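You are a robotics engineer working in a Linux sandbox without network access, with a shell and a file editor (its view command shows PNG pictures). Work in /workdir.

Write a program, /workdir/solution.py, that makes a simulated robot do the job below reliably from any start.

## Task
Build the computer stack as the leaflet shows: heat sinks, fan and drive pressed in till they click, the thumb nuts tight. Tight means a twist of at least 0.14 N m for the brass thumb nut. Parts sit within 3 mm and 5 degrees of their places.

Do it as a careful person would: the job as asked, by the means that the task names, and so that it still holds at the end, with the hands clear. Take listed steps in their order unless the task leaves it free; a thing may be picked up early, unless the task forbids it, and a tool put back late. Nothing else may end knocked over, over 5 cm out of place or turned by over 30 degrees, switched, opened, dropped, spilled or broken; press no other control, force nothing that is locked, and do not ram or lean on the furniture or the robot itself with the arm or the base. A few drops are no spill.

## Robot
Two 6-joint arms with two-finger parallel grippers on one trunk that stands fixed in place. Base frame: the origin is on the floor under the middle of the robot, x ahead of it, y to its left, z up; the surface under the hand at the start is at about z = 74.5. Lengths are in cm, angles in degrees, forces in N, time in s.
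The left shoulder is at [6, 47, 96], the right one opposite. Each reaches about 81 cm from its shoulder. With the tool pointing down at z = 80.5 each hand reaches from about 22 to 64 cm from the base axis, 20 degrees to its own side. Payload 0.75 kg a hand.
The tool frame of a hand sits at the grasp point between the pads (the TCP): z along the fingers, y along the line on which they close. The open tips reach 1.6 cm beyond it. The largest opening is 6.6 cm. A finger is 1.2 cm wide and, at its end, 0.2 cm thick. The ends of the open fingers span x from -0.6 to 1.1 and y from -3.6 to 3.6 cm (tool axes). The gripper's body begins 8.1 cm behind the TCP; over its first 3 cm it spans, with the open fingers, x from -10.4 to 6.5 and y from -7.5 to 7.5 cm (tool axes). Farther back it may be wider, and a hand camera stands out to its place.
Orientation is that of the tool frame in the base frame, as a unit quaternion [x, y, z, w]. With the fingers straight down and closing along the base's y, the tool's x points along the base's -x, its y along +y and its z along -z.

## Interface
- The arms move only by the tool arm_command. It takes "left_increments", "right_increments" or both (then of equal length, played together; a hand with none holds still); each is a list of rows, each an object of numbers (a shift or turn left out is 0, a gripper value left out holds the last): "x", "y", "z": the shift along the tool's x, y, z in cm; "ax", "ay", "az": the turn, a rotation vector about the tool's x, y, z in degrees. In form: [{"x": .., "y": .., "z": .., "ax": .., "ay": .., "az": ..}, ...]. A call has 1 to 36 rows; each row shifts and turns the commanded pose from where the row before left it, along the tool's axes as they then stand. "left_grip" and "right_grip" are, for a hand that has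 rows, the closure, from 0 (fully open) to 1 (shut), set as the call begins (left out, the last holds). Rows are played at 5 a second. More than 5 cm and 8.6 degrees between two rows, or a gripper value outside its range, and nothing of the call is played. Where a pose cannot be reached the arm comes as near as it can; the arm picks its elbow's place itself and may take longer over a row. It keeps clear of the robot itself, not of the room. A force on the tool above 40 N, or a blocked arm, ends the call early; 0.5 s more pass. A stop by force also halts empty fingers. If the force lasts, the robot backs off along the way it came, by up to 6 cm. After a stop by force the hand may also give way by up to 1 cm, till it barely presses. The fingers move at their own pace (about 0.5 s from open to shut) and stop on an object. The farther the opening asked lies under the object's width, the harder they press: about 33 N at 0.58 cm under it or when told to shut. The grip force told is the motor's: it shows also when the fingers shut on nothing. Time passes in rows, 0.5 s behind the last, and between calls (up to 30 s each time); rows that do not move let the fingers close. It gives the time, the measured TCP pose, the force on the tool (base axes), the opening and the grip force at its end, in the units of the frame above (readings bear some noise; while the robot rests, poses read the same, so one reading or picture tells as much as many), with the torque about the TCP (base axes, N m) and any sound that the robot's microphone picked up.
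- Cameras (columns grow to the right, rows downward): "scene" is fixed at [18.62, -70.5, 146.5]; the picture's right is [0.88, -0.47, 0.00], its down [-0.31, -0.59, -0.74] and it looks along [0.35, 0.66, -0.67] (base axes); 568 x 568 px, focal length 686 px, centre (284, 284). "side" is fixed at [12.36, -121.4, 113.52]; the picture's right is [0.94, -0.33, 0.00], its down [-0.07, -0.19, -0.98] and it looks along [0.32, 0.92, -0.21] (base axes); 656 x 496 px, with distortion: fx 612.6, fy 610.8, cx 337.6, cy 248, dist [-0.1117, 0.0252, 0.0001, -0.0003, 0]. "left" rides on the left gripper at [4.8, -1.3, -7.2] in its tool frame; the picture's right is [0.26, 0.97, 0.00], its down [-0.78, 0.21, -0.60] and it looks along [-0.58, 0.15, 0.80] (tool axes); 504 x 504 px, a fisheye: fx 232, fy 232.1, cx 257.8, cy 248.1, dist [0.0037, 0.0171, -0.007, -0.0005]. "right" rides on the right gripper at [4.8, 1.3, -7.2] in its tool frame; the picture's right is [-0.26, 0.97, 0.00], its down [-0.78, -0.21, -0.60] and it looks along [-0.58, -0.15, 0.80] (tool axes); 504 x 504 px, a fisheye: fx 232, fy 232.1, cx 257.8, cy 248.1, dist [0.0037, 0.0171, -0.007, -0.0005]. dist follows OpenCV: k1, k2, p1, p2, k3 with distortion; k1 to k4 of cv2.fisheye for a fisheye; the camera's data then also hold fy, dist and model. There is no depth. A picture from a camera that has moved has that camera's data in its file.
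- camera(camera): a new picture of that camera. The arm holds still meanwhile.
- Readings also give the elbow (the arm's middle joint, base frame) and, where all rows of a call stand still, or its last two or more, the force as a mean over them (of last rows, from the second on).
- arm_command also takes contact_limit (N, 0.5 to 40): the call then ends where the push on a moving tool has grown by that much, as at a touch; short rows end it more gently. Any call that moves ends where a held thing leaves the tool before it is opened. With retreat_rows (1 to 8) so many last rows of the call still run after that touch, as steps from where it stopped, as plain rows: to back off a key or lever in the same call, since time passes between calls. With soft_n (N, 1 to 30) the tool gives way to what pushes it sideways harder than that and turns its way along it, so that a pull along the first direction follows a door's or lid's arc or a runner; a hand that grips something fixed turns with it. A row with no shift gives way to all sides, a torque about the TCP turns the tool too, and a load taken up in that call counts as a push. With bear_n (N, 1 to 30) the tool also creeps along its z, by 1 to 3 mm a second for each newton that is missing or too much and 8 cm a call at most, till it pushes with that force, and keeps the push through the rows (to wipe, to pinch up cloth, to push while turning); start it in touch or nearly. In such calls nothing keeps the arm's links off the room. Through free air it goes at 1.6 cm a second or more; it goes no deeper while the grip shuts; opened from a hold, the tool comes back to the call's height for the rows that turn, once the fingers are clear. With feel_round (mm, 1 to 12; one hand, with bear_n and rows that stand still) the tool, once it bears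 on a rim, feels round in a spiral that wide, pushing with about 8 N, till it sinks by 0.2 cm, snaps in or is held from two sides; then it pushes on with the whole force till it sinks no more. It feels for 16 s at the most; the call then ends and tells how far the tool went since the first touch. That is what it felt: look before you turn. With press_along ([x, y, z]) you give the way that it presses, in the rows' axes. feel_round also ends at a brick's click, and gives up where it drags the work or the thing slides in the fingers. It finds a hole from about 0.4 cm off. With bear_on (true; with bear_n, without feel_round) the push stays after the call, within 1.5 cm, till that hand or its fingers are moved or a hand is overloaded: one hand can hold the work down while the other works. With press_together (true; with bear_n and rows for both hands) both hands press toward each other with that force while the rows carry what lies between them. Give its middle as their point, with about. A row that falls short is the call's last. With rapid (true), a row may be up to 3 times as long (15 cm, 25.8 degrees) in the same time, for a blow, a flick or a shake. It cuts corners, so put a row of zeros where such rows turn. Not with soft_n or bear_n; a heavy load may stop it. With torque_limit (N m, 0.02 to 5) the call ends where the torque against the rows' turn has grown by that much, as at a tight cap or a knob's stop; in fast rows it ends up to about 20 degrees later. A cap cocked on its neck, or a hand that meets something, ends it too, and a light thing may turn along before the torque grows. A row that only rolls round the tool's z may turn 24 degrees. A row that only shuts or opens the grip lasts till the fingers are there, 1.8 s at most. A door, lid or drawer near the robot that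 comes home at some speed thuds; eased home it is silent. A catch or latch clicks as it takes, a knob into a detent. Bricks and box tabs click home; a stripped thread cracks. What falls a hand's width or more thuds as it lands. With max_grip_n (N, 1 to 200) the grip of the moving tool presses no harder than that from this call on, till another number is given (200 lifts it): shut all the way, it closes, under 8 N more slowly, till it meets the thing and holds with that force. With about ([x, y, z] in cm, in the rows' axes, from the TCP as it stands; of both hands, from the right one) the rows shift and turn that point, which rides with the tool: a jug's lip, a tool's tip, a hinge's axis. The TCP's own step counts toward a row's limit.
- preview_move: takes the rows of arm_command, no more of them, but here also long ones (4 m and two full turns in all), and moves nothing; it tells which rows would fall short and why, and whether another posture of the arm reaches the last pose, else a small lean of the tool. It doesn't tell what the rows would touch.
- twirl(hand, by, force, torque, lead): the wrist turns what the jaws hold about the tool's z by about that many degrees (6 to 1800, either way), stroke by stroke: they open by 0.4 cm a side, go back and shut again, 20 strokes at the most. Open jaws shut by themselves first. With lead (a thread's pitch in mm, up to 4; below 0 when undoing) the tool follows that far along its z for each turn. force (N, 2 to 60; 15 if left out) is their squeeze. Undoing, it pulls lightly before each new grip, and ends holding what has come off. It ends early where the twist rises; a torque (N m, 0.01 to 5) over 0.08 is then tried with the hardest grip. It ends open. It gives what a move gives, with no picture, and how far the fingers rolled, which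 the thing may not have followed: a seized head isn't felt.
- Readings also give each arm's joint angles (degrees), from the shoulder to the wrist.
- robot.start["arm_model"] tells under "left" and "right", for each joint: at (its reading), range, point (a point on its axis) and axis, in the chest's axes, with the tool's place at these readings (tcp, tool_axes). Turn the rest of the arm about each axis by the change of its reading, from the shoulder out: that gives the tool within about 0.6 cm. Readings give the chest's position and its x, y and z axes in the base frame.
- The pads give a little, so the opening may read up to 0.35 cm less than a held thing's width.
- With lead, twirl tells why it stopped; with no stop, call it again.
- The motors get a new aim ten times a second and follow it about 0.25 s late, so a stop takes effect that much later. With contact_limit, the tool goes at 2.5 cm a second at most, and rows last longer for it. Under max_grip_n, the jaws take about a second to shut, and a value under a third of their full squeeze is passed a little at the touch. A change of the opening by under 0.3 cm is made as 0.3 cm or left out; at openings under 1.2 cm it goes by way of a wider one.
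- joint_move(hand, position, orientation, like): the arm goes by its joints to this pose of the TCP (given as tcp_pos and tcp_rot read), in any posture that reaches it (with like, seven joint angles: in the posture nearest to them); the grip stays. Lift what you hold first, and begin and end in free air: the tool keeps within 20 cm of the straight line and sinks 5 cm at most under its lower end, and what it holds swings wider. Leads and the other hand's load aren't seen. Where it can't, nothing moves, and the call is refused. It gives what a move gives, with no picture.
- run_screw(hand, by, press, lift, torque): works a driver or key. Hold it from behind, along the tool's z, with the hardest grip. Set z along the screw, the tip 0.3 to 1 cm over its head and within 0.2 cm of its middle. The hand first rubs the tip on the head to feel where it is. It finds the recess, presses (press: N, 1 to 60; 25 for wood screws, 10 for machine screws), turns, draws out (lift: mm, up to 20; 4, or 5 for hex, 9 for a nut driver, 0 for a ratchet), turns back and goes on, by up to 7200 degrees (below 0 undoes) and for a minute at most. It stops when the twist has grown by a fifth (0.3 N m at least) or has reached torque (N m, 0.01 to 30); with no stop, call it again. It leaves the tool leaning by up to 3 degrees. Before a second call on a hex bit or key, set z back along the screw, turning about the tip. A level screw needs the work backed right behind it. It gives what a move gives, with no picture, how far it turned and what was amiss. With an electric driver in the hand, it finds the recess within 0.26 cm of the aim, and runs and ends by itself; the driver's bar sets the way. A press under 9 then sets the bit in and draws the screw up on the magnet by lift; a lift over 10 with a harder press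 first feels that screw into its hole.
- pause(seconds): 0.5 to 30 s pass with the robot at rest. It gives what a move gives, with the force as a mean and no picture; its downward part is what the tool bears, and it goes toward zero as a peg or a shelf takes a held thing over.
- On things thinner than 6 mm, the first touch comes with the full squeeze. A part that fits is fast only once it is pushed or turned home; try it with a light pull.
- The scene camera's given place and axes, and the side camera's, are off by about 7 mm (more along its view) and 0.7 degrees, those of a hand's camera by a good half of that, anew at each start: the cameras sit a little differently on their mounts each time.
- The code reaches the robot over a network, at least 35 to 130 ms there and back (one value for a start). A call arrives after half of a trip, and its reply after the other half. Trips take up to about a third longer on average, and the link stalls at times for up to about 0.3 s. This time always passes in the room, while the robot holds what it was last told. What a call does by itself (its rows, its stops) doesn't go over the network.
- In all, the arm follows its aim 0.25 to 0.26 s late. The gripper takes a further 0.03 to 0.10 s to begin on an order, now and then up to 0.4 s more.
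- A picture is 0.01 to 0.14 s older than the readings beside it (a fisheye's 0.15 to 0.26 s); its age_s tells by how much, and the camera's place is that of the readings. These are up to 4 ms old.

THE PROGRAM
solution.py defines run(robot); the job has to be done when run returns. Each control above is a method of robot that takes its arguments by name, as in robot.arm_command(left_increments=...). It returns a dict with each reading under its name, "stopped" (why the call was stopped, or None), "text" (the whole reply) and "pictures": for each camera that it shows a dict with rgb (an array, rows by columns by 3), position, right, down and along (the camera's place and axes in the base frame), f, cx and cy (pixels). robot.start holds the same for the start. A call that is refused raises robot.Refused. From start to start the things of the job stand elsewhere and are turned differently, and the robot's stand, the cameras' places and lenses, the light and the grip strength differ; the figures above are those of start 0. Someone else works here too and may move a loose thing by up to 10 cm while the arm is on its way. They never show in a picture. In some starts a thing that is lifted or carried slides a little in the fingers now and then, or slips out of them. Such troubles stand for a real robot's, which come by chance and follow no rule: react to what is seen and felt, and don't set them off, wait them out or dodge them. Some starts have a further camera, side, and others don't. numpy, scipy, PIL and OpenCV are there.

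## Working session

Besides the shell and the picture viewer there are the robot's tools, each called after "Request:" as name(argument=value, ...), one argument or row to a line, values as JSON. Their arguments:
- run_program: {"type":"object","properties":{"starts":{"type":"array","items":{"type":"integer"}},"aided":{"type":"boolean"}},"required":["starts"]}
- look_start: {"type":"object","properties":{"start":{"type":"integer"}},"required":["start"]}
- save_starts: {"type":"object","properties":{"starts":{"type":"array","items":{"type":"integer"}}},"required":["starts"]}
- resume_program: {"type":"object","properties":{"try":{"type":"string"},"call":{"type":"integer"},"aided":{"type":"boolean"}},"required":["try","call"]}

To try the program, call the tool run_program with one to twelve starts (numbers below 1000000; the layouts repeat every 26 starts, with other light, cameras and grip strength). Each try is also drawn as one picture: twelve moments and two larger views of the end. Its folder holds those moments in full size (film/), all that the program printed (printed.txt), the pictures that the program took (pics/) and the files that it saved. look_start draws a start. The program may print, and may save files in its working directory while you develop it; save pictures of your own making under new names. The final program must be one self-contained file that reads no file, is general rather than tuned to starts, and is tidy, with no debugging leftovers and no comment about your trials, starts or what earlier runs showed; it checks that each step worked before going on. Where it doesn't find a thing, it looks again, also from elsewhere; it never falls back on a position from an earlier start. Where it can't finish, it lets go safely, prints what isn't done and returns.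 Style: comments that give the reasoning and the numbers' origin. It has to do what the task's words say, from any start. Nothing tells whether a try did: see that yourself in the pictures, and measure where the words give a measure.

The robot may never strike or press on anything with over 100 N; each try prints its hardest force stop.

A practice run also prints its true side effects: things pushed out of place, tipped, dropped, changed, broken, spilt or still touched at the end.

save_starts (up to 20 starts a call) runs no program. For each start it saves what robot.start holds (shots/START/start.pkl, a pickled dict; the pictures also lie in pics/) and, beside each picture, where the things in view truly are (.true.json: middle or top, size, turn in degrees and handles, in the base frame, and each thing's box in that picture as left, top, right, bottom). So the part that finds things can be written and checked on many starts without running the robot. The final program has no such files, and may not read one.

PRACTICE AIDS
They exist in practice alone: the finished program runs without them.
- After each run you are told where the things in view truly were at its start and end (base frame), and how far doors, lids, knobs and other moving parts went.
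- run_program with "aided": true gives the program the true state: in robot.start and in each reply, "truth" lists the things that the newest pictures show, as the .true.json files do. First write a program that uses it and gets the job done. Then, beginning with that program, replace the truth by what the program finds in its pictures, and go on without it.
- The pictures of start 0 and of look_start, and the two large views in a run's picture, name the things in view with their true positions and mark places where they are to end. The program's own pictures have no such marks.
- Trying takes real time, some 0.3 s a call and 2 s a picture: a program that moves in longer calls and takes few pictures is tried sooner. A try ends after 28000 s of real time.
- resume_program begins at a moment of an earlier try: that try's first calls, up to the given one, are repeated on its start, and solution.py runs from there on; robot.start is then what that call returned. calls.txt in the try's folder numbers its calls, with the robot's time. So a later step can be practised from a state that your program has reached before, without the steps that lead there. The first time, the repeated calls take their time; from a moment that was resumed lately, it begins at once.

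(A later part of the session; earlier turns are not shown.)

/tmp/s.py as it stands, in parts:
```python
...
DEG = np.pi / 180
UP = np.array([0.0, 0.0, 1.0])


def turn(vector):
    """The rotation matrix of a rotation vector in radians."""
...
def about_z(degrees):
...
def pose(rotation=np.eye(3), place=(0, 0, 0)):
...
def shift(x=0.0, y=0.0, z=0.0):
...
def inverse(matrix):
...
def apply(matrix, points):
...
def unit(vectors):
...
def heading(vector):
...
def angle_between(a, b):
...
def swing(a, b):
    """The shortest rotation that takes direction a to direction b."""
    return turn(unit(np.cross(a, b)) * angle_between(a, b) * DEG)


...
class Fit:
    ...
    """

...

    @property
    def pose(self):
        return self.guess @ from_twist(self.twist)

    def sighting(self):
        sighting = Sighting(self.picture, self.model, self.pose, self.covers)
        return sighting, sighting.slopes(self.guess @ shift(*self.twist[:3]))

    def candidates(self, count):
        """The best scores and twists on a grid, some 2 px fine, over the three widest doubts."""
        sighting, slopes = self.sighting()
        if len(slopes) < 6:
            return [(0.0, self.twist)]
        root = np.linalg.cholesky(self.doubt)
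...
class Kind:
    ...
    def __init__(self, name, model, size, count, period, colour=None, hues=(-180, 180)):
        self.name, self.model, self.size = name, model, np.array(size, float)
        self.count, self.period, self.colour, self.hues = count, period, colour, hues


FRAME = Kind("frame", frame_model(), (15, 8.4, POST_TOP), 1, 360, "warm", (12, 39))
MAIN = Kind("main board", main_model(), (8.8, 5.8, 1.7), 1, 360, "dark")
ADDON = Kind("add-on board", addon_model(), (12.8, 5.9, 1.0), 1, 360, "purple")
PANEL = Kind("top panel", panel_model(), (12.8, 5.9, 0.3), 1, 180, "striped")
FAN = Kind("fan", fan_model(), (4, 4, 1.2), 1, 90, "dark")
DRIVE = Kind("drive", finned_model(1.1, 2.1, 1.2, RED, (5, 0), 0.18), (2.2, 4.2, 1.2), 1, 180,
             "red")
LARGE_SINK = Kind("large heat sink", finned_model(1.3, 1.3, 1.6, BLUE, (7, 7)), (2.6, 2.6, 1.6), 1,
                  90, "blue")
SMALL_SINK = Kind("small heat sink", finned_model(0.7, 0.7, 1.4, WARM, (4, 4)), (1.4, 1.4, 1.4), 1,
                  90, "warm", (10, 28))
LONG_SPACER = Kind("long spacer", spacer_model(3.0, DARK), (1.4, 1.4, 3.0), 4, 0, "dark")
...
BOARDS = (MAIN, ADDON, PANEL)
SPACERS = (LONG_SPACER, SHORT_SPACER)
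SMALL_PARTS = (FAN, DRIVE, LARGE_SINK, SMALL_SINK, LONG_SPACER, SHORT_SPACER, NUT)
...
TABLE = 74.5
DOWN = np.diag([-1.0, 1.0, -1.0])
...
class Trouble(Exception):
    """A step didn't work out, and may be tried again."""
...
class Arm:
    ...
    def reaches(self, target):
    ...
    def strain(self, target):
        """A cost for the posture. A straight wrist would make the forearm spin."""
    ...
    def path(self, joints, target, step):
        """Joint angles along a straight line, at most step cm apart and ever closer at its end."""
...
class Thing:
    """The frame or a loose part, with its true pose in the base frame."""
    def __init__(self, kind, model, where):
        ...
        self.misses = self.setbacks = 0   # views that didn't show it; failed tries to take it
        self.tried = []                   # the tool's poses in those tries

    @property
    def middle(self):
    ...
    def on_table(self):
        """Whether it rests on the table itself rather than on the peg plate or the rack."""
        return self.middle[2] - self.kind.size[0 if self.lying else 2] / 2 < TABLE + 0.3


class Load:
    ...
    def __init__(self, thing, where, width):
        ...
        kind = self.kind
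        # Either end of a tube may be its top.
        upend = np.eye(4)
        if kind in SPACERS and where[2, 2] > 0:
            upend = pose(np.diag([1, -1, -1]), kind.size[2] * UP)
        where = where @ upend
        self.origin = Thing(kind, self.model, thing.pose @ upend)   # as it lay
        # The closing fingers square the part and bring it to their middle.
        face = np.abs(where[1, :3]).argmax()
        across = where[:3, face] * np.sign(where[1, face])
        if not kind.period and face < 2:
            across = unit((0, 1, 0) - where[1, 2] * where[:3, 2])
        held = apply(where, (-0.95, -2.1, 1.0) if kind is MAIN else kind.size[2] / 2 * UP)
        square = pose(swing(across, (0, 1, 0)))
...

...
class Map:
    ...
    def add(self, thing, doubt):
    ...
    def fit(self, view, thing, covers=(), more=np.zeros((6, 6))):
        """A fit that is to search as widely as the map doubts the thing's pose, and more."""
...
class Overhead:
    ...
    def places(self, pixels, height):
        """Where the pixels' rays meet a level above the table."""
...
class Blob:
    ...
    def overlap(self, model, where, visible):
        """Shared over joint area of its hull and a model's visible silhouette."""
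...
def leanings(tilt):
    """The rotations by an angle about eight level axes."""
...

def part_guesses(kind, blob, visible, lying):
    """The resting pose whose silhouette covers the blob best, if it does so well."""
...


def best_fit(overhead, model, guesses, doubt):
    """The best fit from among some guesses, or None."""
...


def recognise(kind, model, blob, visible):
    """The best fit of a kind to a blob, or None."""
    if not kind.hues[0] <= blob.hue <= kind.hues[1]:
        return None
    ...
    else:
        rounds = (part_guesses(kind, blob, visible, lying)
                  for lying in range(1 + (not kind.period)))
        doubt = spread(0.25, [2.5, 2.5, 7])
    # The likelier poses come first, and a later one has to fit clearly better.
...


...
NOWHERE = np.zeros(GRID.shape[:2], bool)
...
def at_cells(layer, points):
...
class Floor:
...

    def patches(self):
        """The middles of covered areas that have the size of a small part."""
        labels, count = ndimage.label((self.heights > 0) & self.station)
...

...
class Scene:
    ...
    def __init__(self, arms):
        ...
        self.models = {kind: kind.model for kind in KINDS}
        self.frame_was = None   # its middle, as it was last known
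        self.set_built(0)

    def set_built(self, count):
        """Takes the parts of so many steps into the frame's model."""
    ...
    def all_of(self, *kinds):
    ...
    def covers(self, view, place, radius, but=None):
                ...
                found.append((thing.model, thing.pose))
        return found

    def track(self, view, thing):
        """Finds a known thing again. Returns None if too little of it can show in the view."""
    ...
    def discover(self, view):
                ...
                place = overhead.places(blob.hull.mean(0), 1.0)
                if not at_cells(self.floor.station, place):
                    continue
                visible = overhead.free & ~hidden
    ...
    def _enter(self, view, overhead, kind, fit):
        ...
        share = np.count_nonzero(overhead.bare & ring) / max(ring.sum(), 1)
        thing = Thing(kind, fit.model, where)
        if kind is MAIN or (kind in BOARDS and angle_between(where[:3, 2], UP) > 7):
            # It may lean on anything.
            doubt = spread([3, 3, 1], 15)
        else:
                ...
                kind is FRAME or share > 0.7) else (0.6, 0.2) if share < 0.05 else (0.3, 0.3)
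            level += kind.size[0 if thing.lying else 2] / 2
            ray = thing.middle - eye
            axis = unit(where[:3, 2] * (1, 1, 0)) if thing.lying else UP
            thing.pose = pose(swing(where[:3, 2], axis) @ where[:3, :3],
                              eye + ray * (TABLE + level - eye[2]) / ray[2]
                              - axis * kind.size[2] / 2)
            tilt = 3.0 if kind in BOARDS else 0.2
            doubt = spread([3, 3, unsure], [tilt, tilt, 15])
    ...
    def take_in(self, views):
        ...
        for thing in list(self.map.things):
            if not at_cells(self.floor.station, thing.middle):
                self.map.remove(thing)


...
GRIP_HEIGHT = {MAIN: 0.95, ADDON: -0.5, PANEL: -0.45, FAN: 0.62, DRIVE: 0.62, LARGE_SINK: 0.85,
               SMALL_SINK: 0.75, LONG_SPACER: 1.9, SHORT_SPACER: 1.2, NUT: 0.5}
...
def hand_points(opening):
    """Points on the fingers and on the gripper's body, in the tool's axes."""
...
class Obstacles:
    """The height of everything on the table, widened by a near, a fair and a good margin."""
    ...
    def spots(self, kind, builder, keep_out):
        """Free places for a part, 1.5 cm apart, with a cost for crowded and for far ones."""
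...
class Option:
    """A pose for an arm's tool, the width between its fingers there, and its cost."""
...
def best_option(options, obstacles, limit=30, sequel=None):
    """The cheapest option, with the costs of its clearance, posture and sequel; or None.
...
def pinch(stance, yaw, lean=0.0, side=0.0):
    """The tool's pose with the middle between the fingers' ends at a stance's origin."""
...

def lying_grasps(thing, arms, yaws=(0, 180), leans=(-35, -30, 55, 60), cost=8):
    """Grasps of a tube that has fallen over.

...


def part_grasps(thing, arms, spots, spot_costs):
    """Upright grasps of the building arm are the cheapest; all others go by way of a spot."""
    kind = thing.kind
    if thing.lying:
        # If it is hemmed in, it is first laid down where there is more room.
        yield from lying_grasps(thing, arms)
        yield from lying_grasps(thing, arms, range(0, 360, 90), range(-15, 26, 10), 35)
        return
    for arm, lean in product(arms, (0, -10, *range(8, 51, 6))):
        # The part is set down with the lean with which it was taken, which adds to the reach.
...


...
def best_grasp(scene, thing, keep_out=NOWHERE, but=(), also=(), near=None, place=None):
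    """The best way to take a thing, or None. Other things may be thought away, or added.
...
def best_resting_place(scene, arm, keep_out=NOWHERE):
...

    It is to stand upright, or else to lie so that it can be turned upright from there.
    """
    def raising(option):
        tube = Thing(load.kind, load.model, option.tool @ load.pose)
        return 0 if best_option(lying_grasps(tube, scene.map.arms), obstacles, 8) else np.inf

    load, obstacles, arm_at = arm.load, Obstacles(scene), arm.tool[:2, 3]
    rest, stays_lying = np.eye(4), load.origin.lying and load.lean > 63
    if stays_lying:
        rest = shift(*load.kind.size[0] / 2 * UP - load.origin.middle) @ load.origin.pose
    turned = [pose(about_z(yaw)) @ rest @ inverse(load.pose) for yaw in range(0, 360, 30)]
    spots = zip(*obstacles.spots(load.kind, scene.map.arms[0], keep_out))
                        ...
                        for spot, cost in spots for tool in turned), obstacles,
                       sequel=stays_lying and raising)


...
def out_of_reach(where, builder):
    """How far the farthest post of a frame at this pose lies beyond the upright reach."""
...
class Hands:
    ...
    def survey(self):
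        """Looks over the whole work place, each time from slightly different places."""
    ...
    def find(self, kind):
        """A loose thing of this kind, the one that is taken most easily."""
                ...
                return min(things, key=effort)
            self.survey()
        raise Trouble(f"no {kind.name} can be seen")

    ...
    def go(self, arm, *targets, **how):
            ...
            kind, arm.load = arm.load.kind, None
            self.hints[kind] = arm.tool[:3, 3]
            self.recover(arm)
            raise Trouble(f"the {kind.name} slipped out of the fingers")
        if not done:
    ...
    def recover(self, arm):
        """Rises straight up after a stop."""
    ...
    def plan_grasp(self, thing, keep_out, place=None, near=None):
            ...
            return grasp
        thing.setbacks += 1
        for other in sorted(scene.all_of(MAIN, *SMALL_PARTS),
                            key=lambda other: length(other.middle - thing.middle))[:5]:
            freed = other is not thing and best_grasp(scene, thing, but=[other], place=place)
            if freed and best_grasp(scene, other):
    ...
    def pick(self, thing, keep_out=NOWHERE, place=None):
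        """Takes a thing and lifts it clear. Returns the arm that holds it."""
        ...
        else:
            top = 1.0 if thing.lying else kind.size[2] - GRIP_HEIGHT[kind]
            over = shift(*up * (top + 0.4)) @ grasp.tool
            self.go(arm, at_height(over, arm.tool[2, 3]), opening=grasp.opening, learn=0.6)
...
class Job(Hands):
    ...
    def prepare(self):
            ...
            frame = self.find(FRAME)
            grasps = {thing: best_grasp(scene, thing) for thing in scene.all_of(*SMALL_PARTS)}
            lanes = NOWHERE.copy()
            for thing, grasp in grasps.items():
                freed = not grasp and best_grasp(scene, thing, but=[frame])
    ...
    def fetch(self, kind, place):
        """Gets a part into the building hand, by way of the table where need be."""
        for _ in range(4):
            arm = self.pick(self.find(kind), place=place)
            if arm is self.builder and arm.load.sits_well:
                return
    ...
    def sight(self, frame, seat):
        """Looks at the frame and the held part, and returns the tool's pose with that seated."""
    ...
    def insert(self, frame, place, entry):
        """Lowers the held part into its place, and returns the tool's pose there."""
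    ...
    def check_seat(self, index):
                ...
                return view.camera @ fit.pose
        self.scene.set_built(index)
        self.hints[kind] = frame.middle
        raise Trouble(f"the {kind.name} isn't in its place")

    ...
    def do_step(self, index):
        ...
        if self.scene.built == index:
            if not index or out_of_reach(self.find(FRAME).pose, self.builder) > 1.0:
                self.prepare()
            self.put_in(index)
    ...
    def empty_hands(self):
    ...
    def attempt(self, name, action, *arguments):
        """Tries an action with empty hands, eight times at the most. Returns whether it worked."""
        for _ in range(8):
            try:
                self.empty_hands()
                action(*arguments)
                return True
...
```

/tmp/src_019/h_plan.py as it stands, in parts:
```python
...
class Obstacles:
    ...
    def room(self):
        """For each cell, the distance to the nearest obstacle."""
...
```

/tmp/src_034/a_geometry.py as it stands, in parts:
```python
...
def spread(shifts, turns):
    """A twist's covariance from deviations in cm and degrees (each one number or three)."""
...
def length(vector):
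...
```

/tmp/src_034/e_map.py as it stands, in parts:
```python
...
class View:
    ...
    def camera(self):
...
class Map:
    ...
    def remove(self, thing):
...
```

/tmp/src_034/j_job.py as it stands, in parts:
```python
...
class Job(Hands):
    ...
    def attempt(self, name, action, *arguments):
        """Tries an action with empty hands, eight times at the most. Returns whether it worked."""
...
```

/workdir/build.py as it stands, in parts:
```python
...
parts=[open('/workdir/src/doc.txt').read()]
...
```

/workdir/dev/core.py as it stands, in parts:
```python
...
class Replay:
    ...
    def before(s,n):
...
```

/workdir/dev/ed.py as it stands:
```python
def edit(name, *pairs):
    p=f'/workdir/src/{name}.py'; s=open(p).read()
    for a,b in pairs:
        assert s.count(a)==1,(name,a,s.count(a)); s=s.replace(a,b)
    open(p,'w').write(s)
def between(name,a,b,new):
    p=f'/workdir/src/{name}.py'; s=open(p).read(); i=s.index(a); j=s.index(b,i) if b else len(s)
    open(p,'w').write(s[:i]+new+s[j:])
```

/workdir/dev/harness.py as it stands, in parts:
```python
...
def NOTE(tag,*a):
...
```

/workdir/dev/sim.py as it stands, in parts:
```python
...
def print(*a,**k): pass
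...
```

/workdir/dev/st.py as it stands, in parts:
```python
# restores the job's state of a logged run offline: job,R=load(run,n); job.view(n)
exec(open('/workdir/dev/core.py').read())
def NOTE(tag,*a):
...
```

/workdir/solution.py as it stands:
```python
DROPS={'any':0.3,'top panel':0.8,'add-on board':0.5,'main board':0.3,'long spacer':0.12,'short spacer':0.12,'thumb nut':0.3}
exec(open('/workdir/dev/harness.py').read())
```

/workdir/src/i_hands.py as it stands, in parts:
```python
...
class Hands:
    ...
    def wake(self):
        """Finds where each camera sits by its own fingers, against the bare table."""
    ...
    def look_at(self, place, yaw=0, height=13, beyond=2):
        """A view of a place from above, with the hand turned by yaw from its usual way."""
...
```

View /workdir/v/a.png

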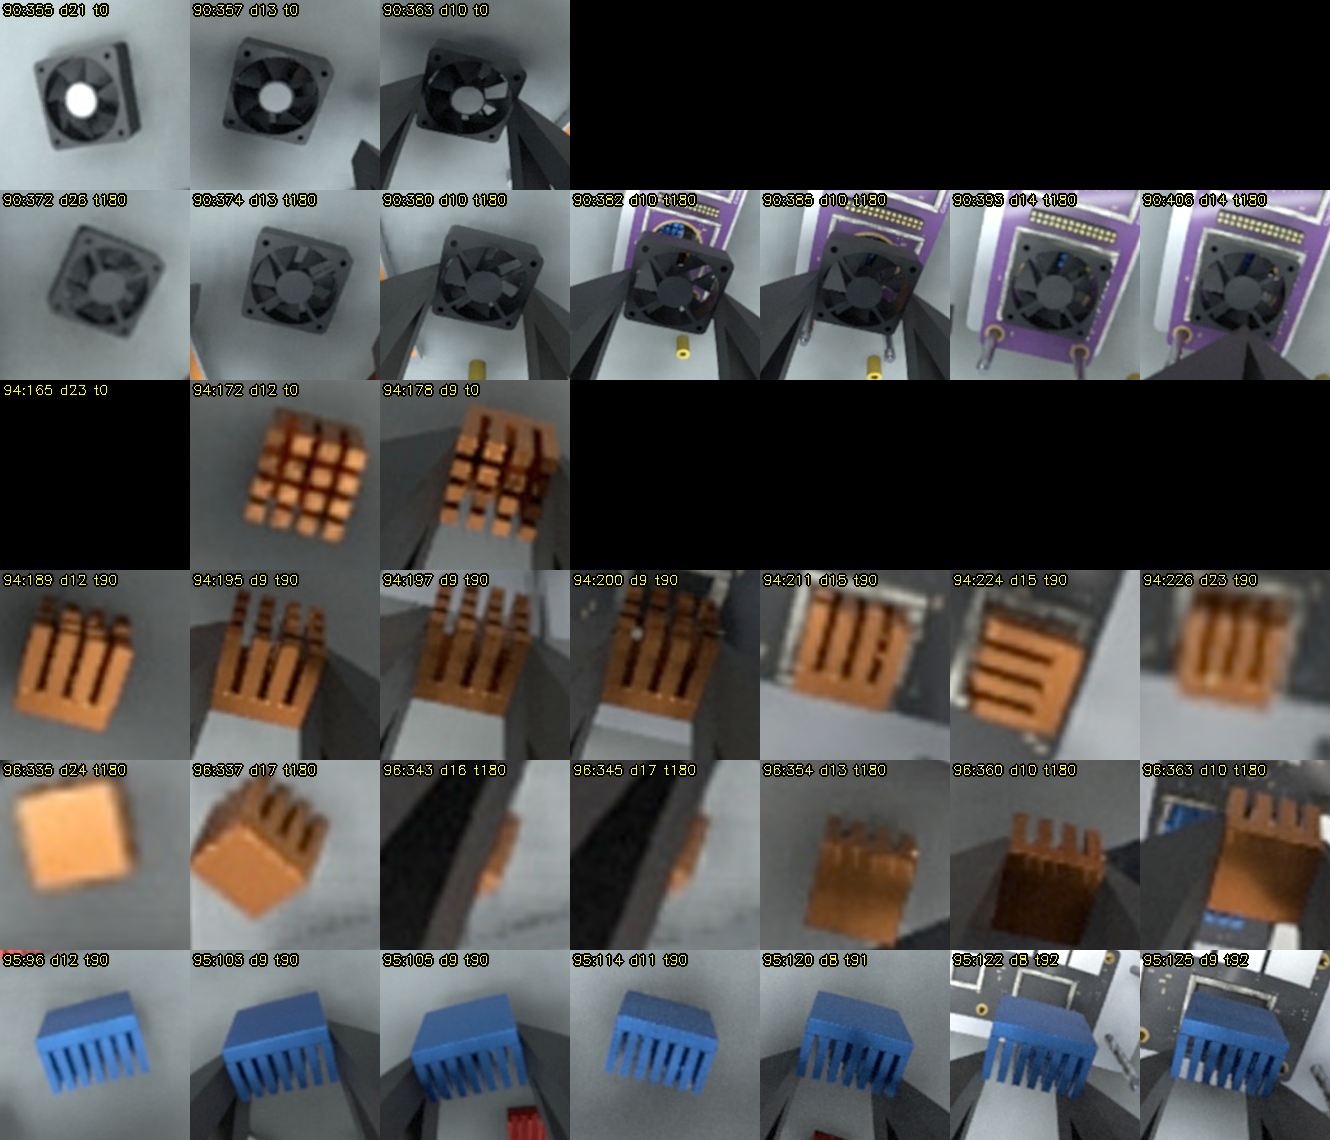

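```bash
cd /workdir && cat > /tmp/e.py <<'E'
import sys; sys.path.insert(0,'/workdir/dev')
from ed import *
edit('a_geometry',
('''UP = np.array([0.0, 0.0, 1.0])
''','''UP = np.array([0.0, 0.0, 1.0])
AXES = np.vstack([np.eye(3), -np.eye(3)])
'''),
('''    """The shortest rotation that takes direction a to direction b."""
    return turn(unit(np.cross(a, b)) * angle_between(a, b) * DEG)
''','''    """The shortest rotation that takes direction a to direction b; about x if they are opposed."""
    return turn(unit(np.cross(a, b) + (1e-7, 0, 0)) * angle_between(a, b) * DEG)


def upward(where):
    """The one of a pose's own six axes that points most nearly up."""
    return AXES[(AXES @ where[2, :3]).argmax()]
'''))
edit('c_models',
('''        self.count, self.period, self.colour, self.hues = count, period, colour, hues
''','''        self.count, self.period, self.colour, self.hues = count, period, colour, hues

    def height(self, up):
        """How high it is with one of its own axes pointing up."""
        return np.abs(up) @ self.size

    def placed(self, rotation, middle):
        return pose(rotation, middle) @ shift(z=-self.size[2] / 2)

    def turned(self, rotation):
        """A turn about its middle, in its own axes."""
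        return self.placed(rotation, self.size[2] / 2 * UP)
'''))
edit('e_map',
('''    @property
    def lying(self):
        return abs(self.pose[2, 2]) < 0.6

''','''    @property
    def height(self):
        return self.kind.height(upward(self.pose))

    @property
    def upright(self):
        return upward(self.pose)[2] > 0

    @property
    def lying(self):
        return upward(self.pose)[2] == 0

'''),
('''self.middle[2] - self.kind.size[0 if self.lying else 2] / 2 <''','''self.middle[2] - self.height / 2 <'''),
('''        # Either end of a tube may be its top.
        upend = np.eye(4)
        if kind in SPACERS and where[2, 2] > 0:
            upend = pose(np.diag([1, -1, -1]), kind.size[2] * UP)
        where = where @ upend
        self.origin = Thing(kind, self.model, thing.pose @ upend)   # as it lay
        # The closing fingers square the part and bring it to their middle.
        face = np.abs(where[1, :3]).argmax()
        across = where[:3, face] * np.sign(where[1, face])
        if not kind.period and face < 2:
            across = unit((0, 1, 0) - where[1, 2] * where[:3, 2])
''','''        # A round part's axes are chosen to suit the fingers, and either end of a tube is its top.
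        renamed = np.eye(3)
        if not kind.period:
            renamed = about_z(heading(where[1] if abs(where[1, 2]) < 0.7 else thing.pose[2]))
        if kind in SPACERS and where[2, 2] > 0:
            renamed = renamed @ DOWN
        where = where @ kind.turned(renamed)
        self.origin = Thing(kind, self.model, thing.pose @ kind.turned(renamed))   # as it lay
        # The closing fingers square the part and bring it to their middle.
        face = np.abs(where[1, :3]).argmax()
        across = where[:3, face] * np.sign(where[1, face])
'''))
between('h_plan','def lying_grasps(','def part_grasps(','''def can_point_up(direction):
    """Whether the tool can lean so that a direction in its axes points up.

    Beyond -38 and 62 degrees the gripper's body would meet the table before the fingers.
    """
    return abs(direction[1]) < 0.7 and -38 < heading(-direction[[2, 0]]) < 62


def tumbled_grasps(thing, arms, righting=True):
    """Grasps of a part that lies on its side or upside down.

    The righting ones lean so far, one way or the other, that the hand can give it
    a quarter turn toward upright. The others only serve to move it.
    """
    kind, axis = thing.kind, thing.pose[:3, 2]
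    square = about_z(heading(axis if thing.lying else thing.pose[:3, 0]))
    # A hold a little toward its top keeps the fingers off the table once it is upright.
    middle = thing.middle + 0.2 * axis * (thing.lying and kind not in SPACERS)
    for yaw, lean in product(range(0, 360, 90 if thing.lying or kind.period else 30),
                             (-35, -30, 55, 60) if righting else range(-25, 36, 10)):
        depth = min(0.15, thing.height / 2 - 0.12 - 0.5 * np.sin(abs(lean) * DEG))
        tool = pinch(pose(square, middle - depth * UP), yaw, lean)
        own = tool[:3, :3].T @ thing.pose[:3, :3]
        width = kind.size[np.abs(own[1]).argmax()]
        ends = (own[:, 2], -own[:, 2])[:1 + (kind in SPACERS)]
        if not (righting and thing.lying) or any(map(can_point_up, ends)):
            # Held across its longer side, a part is turned about that and doesn't stand on end.
            cost = (8 if righting else 35) + abs(lean) / 20 + abs(kind.size[:2].max() - width) * 2
            yield from (Option(arm, tool, width, cost) for arm in arms)


''')
edit('h_plan',
('''    if thing.lying:
        # If it is hemmed in, it is first laid down where there is more room.
        yield from lying_grasps(thing, arms)
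        yield from lying_grasps(thing, arms, range(0, 360, 90), range(-15, 26, 10), 35)
        return
''','''    if not thing.upright:
        # If it is hemmed in, it is first laid down where there is more room.
        yield from tumbled_grasps(thing, arms)
        yield from tumbled_grasps(thing, arms, righting=False)
        return
'''),
('''    It is to stand upright, or else to lie so that it can be turned upright from there.
    """
    def raising(option):
        tube = Thing(load.kind, load.model, option.tool @ load.pose)
        return 0 if best_option(lying_grasps(tube, scene.map.arms), obstacles, 8) else np.inf

    load, obstacles, arm_at = arm.load, Obstacles(scene), arm.tool[:2, 3]
    rest, stays_lying = np.eye(4), load.origin.lying and load.lean > 63
    if stays_lying:
        rest = shift(*load.kind.size[0] / 2 * UP - load.origin.middle) @ load.origin.pose
''','''    It is to rest as nearly upright as the hand can lean, and so that it can be turned on.
    """
    def righting(option):
        thing = Thing(load.kind, load.model, option.tool @ load.pose)
        return 0 if best_option(tumbled_grasps(thing, scene.map.arms), obstacles, 8) else np.inf

    load, obstacles, arm_at = arm.load, Obstacles(scene), arm.tool[:2, 3]
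    up = max((axis for axis in AXES if can_point_up(load.pose[:3, :3] @ axis)),
             key=lambda axis: axis[2] - 0.1 * load.pose[2, :3] @ axis)
    rest = load.kind.placed(swing(up, UP), load.kind.height(up) / 2 * UP)
'''),
('''                       sequel=stays_lying and raising)''','''                       sequel=up[2] < 1 and righting)'''))
edit('i_hands',
('''            top = 1.0 if thing.lying else kind.size[2] - GRIP_HEIGHT[kind]
''','''            top = kind.size[2] - GRIP_HEIGHT[kind] if thing.upright else thing.height / 2 + 0.3
'''))
# finder
between('f_finder','def part_guesses(','def best_fit(','''def part_guesses(kind, blob, visible, up=UP, tilt=0):
    """The resting poses whose silhouettes cover the blob best, if they do so well."""
    rest = swing(up, UP)
    width, depth, height = np.abs(rest) @ kind.size
    if not (0.5 * width * depth < blob.area
            < 1.3 * (width * depth + 1.5 * height * np.hypot(width, depth))):
        return []
    moments = cv2.moments(blob.hull)
    middle = blob.overhead.places(np.array([moments["m10"], moments["m01"]]) / moments["m00"],
                                  (height + width * np.sin(tilt * DEG)) / 2)
    guesses = [kind.placed(about_z(yaw) @ leaning @ rest, middle) for leaning in leanings(tilt)
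               for yaw in range(0, max(kind.period, 1) if up[2] else 180, 10)]
    overlaps = np.array([blob.overlap(kind.model, guess, visible) for guess in guesses])
    return [guesses[k] for k in np.argsort(-overlaps)[:12 if tilt else 1] if overlaps[k] > 0.55]


''')
edit('f_finder',
('''def recognise(kind, model, blob, visible):
    """The best fit of a kind to a blob, or None."""
''','''def recognise(kind, model, blob, visible, upset):
    """The best fit of a kind to a blob, or None. An upset part may lie on its side or aslant."""
'''),
('''        rounds = (part_guesses(kind, blob, visible, lying)
                  for lying in range(1 + (not kind.period)))
''','''        rests = [(UP, 0), (AXES[0], 0)] + [(UP, 24)] * (kind in (FAN, DRIVE))
        rounds = (part_guesses(kind, blob, visible, *rest) for rest in rests[:3 if upset else 1])
'''))
edit('g_scene',
('''    def patches(self):
''','''    def shows(self, place, eye):
        """Whether a place of this work place is in sight. The leaflet's drawings pass for parts."""
        ray = np.linspace(place, eye, 40)
        behind = at_cells(self.heights, ray) > np.maximum(ray[:, 2] - TABLE, 2)
        return at_cells(self.station, place) and not behind.any()

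    def patches(self):
'''),
('''        self.frame_was = None   # its middle, as it was last known
''','''        self.frame_was = None       # its middle, as it was last known
        self.upset = set(SPACERS)   # the kinds of which one may have fallen over
'''),
('''        return found

    def update(''','''        return bool(found)

    def update('''),
('''                if not at_cells(self.floor.station, place):
''','''                if not self.floor.shows(place, overhead.eye):
'''),
('''blob, visible)
''','''blob, visible, kind in self.upset)
'''),
('''        thing = Thing(kind, fit.model, where)
        if kind is MAIN or (kind in BOARDS and angle_between(where[:3, 2], UP) > 7):
            # It may lean on anything.
''','''        thing, up = Thing(kind, fit.model, where), upward(where)
        thing.found_from = eye
        if kind is MAIN or angle_between((overhead.camera @ fit.guess)[:3, :3] @ up, UP) > 5:
            # It may lean on anything.
'''),
('''            level += kind.size[0 if thing.lying else 2] / 2
            ray = thing.middle - eye
            axis = unit(where[:3, 2] * (1, 1, 0)) if thing.lying else UP
            thing.pose = pose(swing(where[:3, 2], axis) @ where[:3, :3],
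                              eye + ray * (TABLE + level - eye[2]) / ray[2]
                              - axis * kind.size[2] / 2)
''','''            ray, drop = thing.middle - eye, TABLE + level + thing.height / 2 - eye[2]
            thing.pose = kind.placed(swing(where[:3, :3] @ up, UP) @ where[:3, :3],
                                     eye + ray * drop / ray[2])
'''),
('''            if not at_cells(self.floor.station, thing.middle):
''','''            if not self.floor.shows(thing.middle, thing.found_from):
'''))
edit('e_map',
('''        self.tried = []                   # the tool's poses in those tries
''','''        self.tried = []                   # the tool's poses in those tries
        self.found_from = self.middle     # the camera's place when it was first seen
'''))
edit('i_hands',
('''            self.hints[kind] = arm.tool[:3, 3]
''','''            self.hints[kind] = arm.tool[:3, 3]
            self.scene.upset.add(kind)
'''),
('''            self.survey()
        raise Trouble(f"no {kind.name}''','''            self.scene.upset.add(kind)
            self.survey()
        raise Trouble(f"no {kind.name}'''),
('''            thing.setbacks += 1
            self.recover(arm)
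''','''            thing.setbacks += 1
            self.scene.upset.add(kind)
            self.recover(arm)
'''))
edit('j_job',
('''            grasps = {thing: best_grasp(scene, thing) for thing in scene.all_of(*SMALL_PARTS)}
''','''            grasps = {thing: best_grasp(scene, thing) for thing in scene.all_of(*SMALL_PARTS)
                      if thing.misses < 2}
'''),
('''        for _ in range(4):
            arm = self.pick(self.find(kind), place=place)
''','''        for _ in range(6):
            arm = self.pick(self.find(kind), place=place)
'''),
('''            if not index or out_of_reach(self.find(FRAME).pose, self.builder) > 1.0:
''','''            if (not index or out_of_reach(self.find(FRAME).pose, self.builder) > 1.0
                    or not best_grasp(self.scene, self.find(kind))):
'''),
('''        self.scene.set_built(index)
        self.scene.map.add(''','''        self.scene.set_built(index)
        self.scene.upset.add(kind)
        self.scene.map.add('''),
('''        """Tries an action with empty hands, eight times at the most. Returns whether it worked."""
        for _ in range(8):
            try:
                self.empty_hands()
''','''        """Tries an action with empty hands, ten times at the most. Returns whether it worked."""
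        for tries in range(10):
            try:
                self.empty_hands()
                if tries % 4 == 3 and action == self.do_step:
                    # So many setbacks hint at something that is wrong on the map.
                    self.survey()
'''))
E
python /tmp/e.py && python build.py /tmp/s.py && cat > /tmp/a.py <<'E'
exec(open('/workdir/dev/st.py').read())
job,R=load('036_start92',337); sc=job.scene; job.link.readings=R.before(330)
t=[t for t in sc.all_of(LONG_SPACER) if t.lying][0]; fr=sc.all_of(FRAME); print(t.middle,heading(t.pose[:3,2]),apply(inverse(fr[0].pose),t.middle),t.setbacks)
t.setbacks=0
for but in ((t,),(t,*fr)):
    ob=Obstacles(sc,but)
    opts=list(part_grasps(t,job.arms,*ob.spots(t.kind,job.builder,NOWHERE)))
    Rr=[]
    for o in opts:
        if o.arm.reaches(o.tool):
            c=ob.cost(o.tool,hand_points(o.opening))
            P=apply(o.tool,hand_points(o.opening)); dep=at_cells(ob.layers,P)[:,0]+TABLE-P[:,2]; k=dep.argmax()
            Rr.append((c,o.arm.hand,round(angle_between(o.tool[:3,2],-UP)),round(heading(o.tool[:3,2])),o.cost,dep[k],hand_points(o.opening)[k],P[k],o))
    Rr.sort(key=lambda r:r[0]+r[4]); print(len(Rr))
    for r in Rr[:5]: print('   %.1f %s lean %d dir %d cost %.1f dep %.2f'%r[:6],r[6],r[7],'strain %.1f'%r[8].arm.strain(r[8].tool))
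E
python /tmp/a.py; awk '$1>=200 && $1<=290' runs/036_start99/notes.txt | grep -E "trouble|step|grasp|new long|check|gap|rest" | cut -c1-140 | head -40
```

```text
2735 lines
[37.7  -1.24 75.2 ] 37.65340325749145 [-8.96  1.99  0.72] 8
49
   45.5 left lean 30 dir -142 cost 9.5 dep 4.05 [ 0.67  2.66 -0.96] [36.77  1.4  77.46] strain 0.5
   45.5 right lean 30 dir 38 cost 9.5 dep 1.90 [-0.12  1.3   1.64] [38.28 -2.43 74.81] strain 2.0
   45.5 left lean 35 dir -142 cost 9.8 dep 3.56 [ 0.7   2.96 -1.66] [37.03  1.98 77.95] strain 0.8
   45.5 right lean 35 dir 38 cost 9.8 dep 1.94 [-0.12  1.3   1.64] [38.32 -2.41 74.77] strain 3.2
   45.5 right lean 55 dir 38 cost 10.8 dep 2.07 [ 0.85 -1.46  1.64] [38.56 -2.42 74.65] strain inf
49
   1.5 left lean 5 dir -52 cost 38.5 dep -0.51 [-0.12  2.1   1.64] [35.76 -2.17 75.01] strain inf
   1.5 right lean 5 dir -52 cost 38.5 dep -0.51 [-0.12  2.1   1.64] [35.76 -2.17 75.01] strain 0.3
   1.5 left lean 5 dir 128 cost 38.5 dep -0.50 [0.85 2.1  1.64] [36.32 -2.89 75.  ] strain inf
   1.5 right lean 5 dir 128 cost 38.5 dep -0.50 [0.85 2.1  1.64] [36.32 -2.89 75.  ] strain 0.3
   1.5 right lean 5 dir 128 cost 38.5 dep -0.51 [-0.12  2.1   1.64] [39.64 -0.32 75.01] strain 0.2
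208 t370 trouble the long spacer slipped out of the fingers
210 t374 new long spacer sup 0.40 exp 70 sur 7 0.55 26.71 [53.4  34.97 75.27]
215 t393 new long spacer sup 0.78 exp 70 sur 4 0.71 -74.53 [39.74 10.12 74.12]
217 t400 new long spacer sup 0.22 exp 66 sur 14 0.00 30.40 [53.95 27.67 75.41]
217 t400 new long spacer sup 0.37 exp 70 sur 26 0.51 22.15 [53.09 32.21 74.79]
222 t418 grasp left long spacer [40.48 10.7  77.07] 0.00 0.11
236 t443 gap long spacer -0.02 0.28
237 t444 gap long spacer 0.24 0.50
238 t447 gap long spacer 0.09 0.50
243 t452 check long spacer sup 0.73 exp 44 sur 4 [-0.22 -0.17 -0.  ][ 0.2 -0.7 -0. ]
243 t452 step 4
245 t459 grasp left long spacer [46.88  1.94 76.01] 6.86 8.07
253 t469 rest left long spacer [41.5  4.  74.5] 0.10
261 t479 grasp left long spacer [41.2   4.13 76.  ] 0.00 0.04
274 t498 gap long spacer 0.34 0.28
282 t507 gap long spacer -0.11 0.28
283 t508 gap long spacer -0.07 0.50
284 t510 gap long spacer 0.02 0.50
289 t516 check long spacer sup 0.79 exp 42 sur 4 [ 0.27  0.1  -0.  ][-0.7  0.7 -0. ]
289 t516 step 5
```

```bash
cd /workdir && cat > dev/xflip.py <<'E'
import copy
def flipped(m,h):
    m=copy.deepcopy(m); f=np.array([-1,1,-1.])
    for a,cols in ((m.points,(0,3,6)),(m.ridges,(0,3,6,9)),(m.rods,(0,))):
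        for c in cols: a[:,c:c+3]*=f
        a[:,2]+=h
    m.solids[:,0]*=-1; m.solids[:,[2,3]]=h-m.solids[:,[3,2]]
    return m
def experiment(rec):
    job=Job(rec); job.wake(); job.survey(); sc=job.scene
    def photos(t):
        NOTE('PHOTO',t.kind.name,t.middle,upward(t.pose)); NOTE('step',job,0)
        for yaw,h,b in ((0,17,-5),(110,17,-5),(-40,6,0),(70,5,1)):
            v=job.look_at(t.middle,yaw,h,b); sc.update(v)
        NOTE('TRUTH',[(x['name'],x['centre'],x['tilt']) for x in rec.camera(camera='scene')['truth'] if length(np.array(x['centre'])-t.middle)<2])
    for kind in ORDER:
        real=kind.model; t=job.find(kind)
        try:
            job.relay(t,NOWHERE); t=sc.map.things[-1]
            for flip in (1,0):
                kind.model=sc.models[kind]=t.model=flipped(real,kind.size[2]) if flip else real
                sc.map.remove(t); t.pose=t.pose@kind.turned(DOWN); sc.map.add(t,spread([.3,.3,.02],[.2,.2,5]))
                for k in range(3):
                    job.relay(t,NOWHERE); t=sc.map.things[-1]
                    if flip or t.upright: photos(t)
                    if t.upright: break
        except Trouble as e:
            print(kind.name,e); NOTE('trouble',str(e)); job.attempt('x',lambda:0)
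        kind.model=sc.models[kind]=real
E
cat > solution.py <<'E'
exec(open('/workdir/dev/harness.py').read())
ORDER=(DRIVE,NUT,FAN,LARGE_SINK,SMALL_SINK)
exec(open('/workdir/dev/xflip.py').read())
E
```

```text
(no output)
```

Request:
run_program(
  starts=[91,94,99],
  aided=true,
)

```text
start 91: the program ran to its end; ended at 1195 s after 502 calls; force stops 0; side effects: none; picture: runs/037_start91/film.png
truly, at the start (base frame, cm): stack frame middle [50.1, 7.3, 78.2], turned 82.0 degrees; main board middle [33.5, 17.7, 75.4], turned -91.0 degrees; add-on board middle [41.6, 30.5, 76.2], turned -99.0 degrees; vented top panel middle [50.7, 29.0, 75.8], turned -99.0 degrees; long spacer middle [49.6, -15.6, 76.6], turned 110.0 degrees; short spacer middle [66.5, -10.9, 75.6], turned -65.0 degrees; long spacer middle [29.2, -22.2, 76.0], turned 30.0 degrees; short spacer middle [42.7, -9.3, 75.6], turned 112.0 degrees; long spacer middle [40.6, -13.2, 76.0], turned -73.0 degrees; short spacer middle [34.6, -19.5, 75.6], turned 115.0 degrees; long spacer middle [58.5, 3.3, 76.0], turned -133.0 degrees; short spacer middle [37.0, -24.7, 75.6], turned 178.0 degrees; large heat sink middle [62.3, -9.1, 75.3], turned -7.0 degrees; small heat sink middle [57.6, -4.5, 75.2], turned 132.0 degrees; small fan middle [64.8, 7.5, 75.1], turned -74.0 degrees; finned drive middle [43.2, 19.0, 75.1], turned 88.0 degrees
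truly, at the end (base frame, cm): stack frame middle [49.8, 7.4, 78.2], turned 79.0 degrees; main board middle [33.5, 17.7, 75.4], turned -91.0 degrees; add-on board middle [41.6, 30.5, 76.2], turned -99.0 degrees; vented top panel middle [50.7, 29.0, 75.8], turned -99.0 degrees; long spacer middle [49.6, -15.6, 76.6], turned 110.0 degrees; short spacer middle [66.5, -10.9, 75.6], turned -65.0 degrees; long spacer middle [29.2, -22.2, 76.0], turned 30.0 degrees; short spacer middle [42.7, -9.3, 75.6], turned 112.0 degrees; long spacer middle [40.6, -13.2, 76.0], turned -73.0 degrees; short spacer middle [34.6, -19.5, 75.6], turned 115.0 degrees; long spacer middle [58.5, 3.3, 76.0], turned -133.0 degrees; short spacer middle [37.0, -24.7, 75.6], turned 178.0 degrees; large heat sink middle [38.9, -5.1, 75.3], turned 0.0 degrees; small heat sink middle [35.9, 6.8, 75.2], turned 150.0 degrees; small fan middle [31.4, -2.2, 75.1], turned -179.0 degrees; finned drive middle [38.9, 2.0, 75.1], turned -179.0 degrees
drive the drive isn't where it was
thumb nut the thumb nut doesn't come down on the table
fan the fan doesn't come down on the table
calls 503 sim 1194 real 816 cpu 210 mem 261

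start 94: the program ran to its end; ended at 1241 s after 540 calls; force stops 0; side effects: none; picture: runs/037_start94/film.png
truly, at the start (base frame, cm): stack frame middle [57.1, 7.4, 78.2], turned -64.0 degrees; main board middle [40.3, 17.4, 75.4], turned -146.0 degrees; add-on board middle [45.8, 32.3, 76.2], turned -83.0 degrees; vented top panel middle [54.9, 33.4, 75.8], turned -83.0 degrees; long spacer middle [48.4, -3.8, 76.0], turned 60.0 degrees; short spacer middle [34.4, -7.3, 75.6], turned -136.0 degrees; long spacer middle [40.7, -28.2, 76.0], turned 154.0 degrees; short spacer middle [39.2, 3.0, 75.6], turned 131.0 degrees; long spacer middle [59.6, -28.1, 76.0], turned 61.0 degrees; short spacer middle [63.2, -23.1, 75.6], turned -172.0 degrees; long spacer middle [57.8, -18.0, 76.0], turned 7.0 degrees; short spacer middle [60.5, -14.0, 75.6], turned 32.0 degrees; large heat sink middle [42.4, -22.6, 75.3], turned -156.0 degrees; small heat sink middle [30.6, 0.9, 75.2], turned -43.0 degrees; small fan middle [28.9, 16.3, 75.1], turned -163.0 degrees; finned drive middle [36.8, 22.6, 75.1], turned -117.0 degrees
truly, at the end (base frame, cm): stack frame middle [57.1, 7.4, 78.2], turned -64.0 degrees; main board middle [40.3, 17.4, 75.4], turned -146.0 degrees; add-on board middle [45.8, 32.3, 76.2], turned -83.0 degrees; vented top panel middle [54.9, 33.4, 75.8], turned -83.0 degrees; long spacer middle [48.4, -3.8, 76.0], turned 60.0 degrees; short spacer middle [34.4, -7.3, 75.6], turned -136.0 degrees; long spacer middle [40.7, -28.2, 76.0], turned 154.0 degrees; short spacer middle [39.2, 3.0, 75.6], turned 131.0 degrees; long spacer middle [59.6, -28.1, 76.0], turned 61.0 degrees; short spacer middle [63.2, -23.1, 75.6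], turned -172.0 degrees; long spacer middle [57.8, -18.0, 76.0], turned 7.0 degrees; short spacer middle [60.5, -14.0, 75.6], turned 32.0 degrees; large heat sink middle [35.9, 8.4, 75.3], turned -150.0 degrees; small heat sink middle [31.4, 2.6, 75.2], turned 61.0 degrees; small fan middle [49.5, 20.2, 76.5], turned -30.0 degrees; finned drive middle [46.4, 12.9, 75.1], turned -90.0 degrees
drive the drive isn't where it was
thumb nut the thumb nut isn't where it was
fan the fan isn't where it was
small heat sink the small heat sink isn't where it was
calls 541 sim 1241 real 824 cpu 200 mem 261

start 99: the program ran to its end; ended at 906 s after 392 calls; force stops 0; side effects: none; picture: runs/037_start99/film.png
truly, at the start (base frame, cm): stack frame middle [47.5, 13.3, 78.2], turned -98.0 degrees; main board middle [33.2, 41.8, 75.4], turned 178.0 degrees; add-on board middle [46.4, 33.5, 76.2], turned -90.0 degrees; vented top panel middle [55.6, 33.6, 75.8], turned -90.0 degrees; long spacer middle [61.2, 9.0, 76.0], turned 35.0 degrees; short spacer middle [35.5, -22.4, 75.6], turned -159.0 degrees; long spacer middle [60.7, -15.1, 76.0], turned 35.0 degrees; short spacer middle [63.0, -18.6, 75.6], turned -16.0 degrees; long spacer middle [32.9, -5.8, 76.0], turned -36.0 degrees; short spacer middle [30.3, -11.9, 75.6], turned -151.0 degrees; long spacer middle [46.3, 2.0, 76.0], turned 61.0 degrees; short spacer middle [35.7, -18.7, 75.6], turned 8.0 degrees; large heat sink middle [31.0, 17.5, 75.3], turned -165.0 degrees; small heat sink middle [53.5, -23.8, 75.2], turned 4.0 degrees; small fan middle [37.0, 16.5, 75.1], turned -101.0 degrees; finned drive middle [61.1, 13.7, 75.1], turned 77.0 degrees
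truly, at the end (base frame, cm): stack frame middle [47.5, 13.4, 78.2], turned -98.0 degrees; main board middle [33.2, 41.8, 75.4], turned 178.0 degrees; add-on board middle [46.4, 33.5, 76.2], turned -90.0 degrees; vented top panel middle [55.6, 33.6, 75.8], turned -90.0 degrees; long spacer middle [61.2, 9.0, 76.0], turned 35.0 degrees; short spacer middle [35.5, -22.4, 75.6], turned -159.0 degrees; long spacer middle [60.7, -15.1, 76.0], turned 35.0 degrees; short spacer middle [63.0, -18.6, 75.6], turned -16.0 degrees; long spacer middle [32.9, -5.8, 76.0], turned -36.0 degrees; short spacer middle [30.3, -11.9, 75.6], turned -151.0 degrees; long spacer middle [46.3, 2.0, 76.0], turned 61.0 degrees; short spacer middle [35.7, -18.7, 75.6], turned 8.0 degrees; large heat sink middle [38.1, 14.0, 75.8], turned 0.0 degrees; small heat sink middle [31.8, 15.7, 75.2], turned -179.0 degrees; small fan middle [37.9, 22.1, 75.1], turned -90.0 degrees; finned drive middle [38.1, 2.5, 75.1], turned -90.0 degrees
drive the drive isn't where it was
thumb nut the thumb nut doesn't come down on the table
fan the fan isn't where it was
small heat sink the small heat sink isn't where it was
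calls 393 sim 906 real 674 cpu 197 mem 263
```

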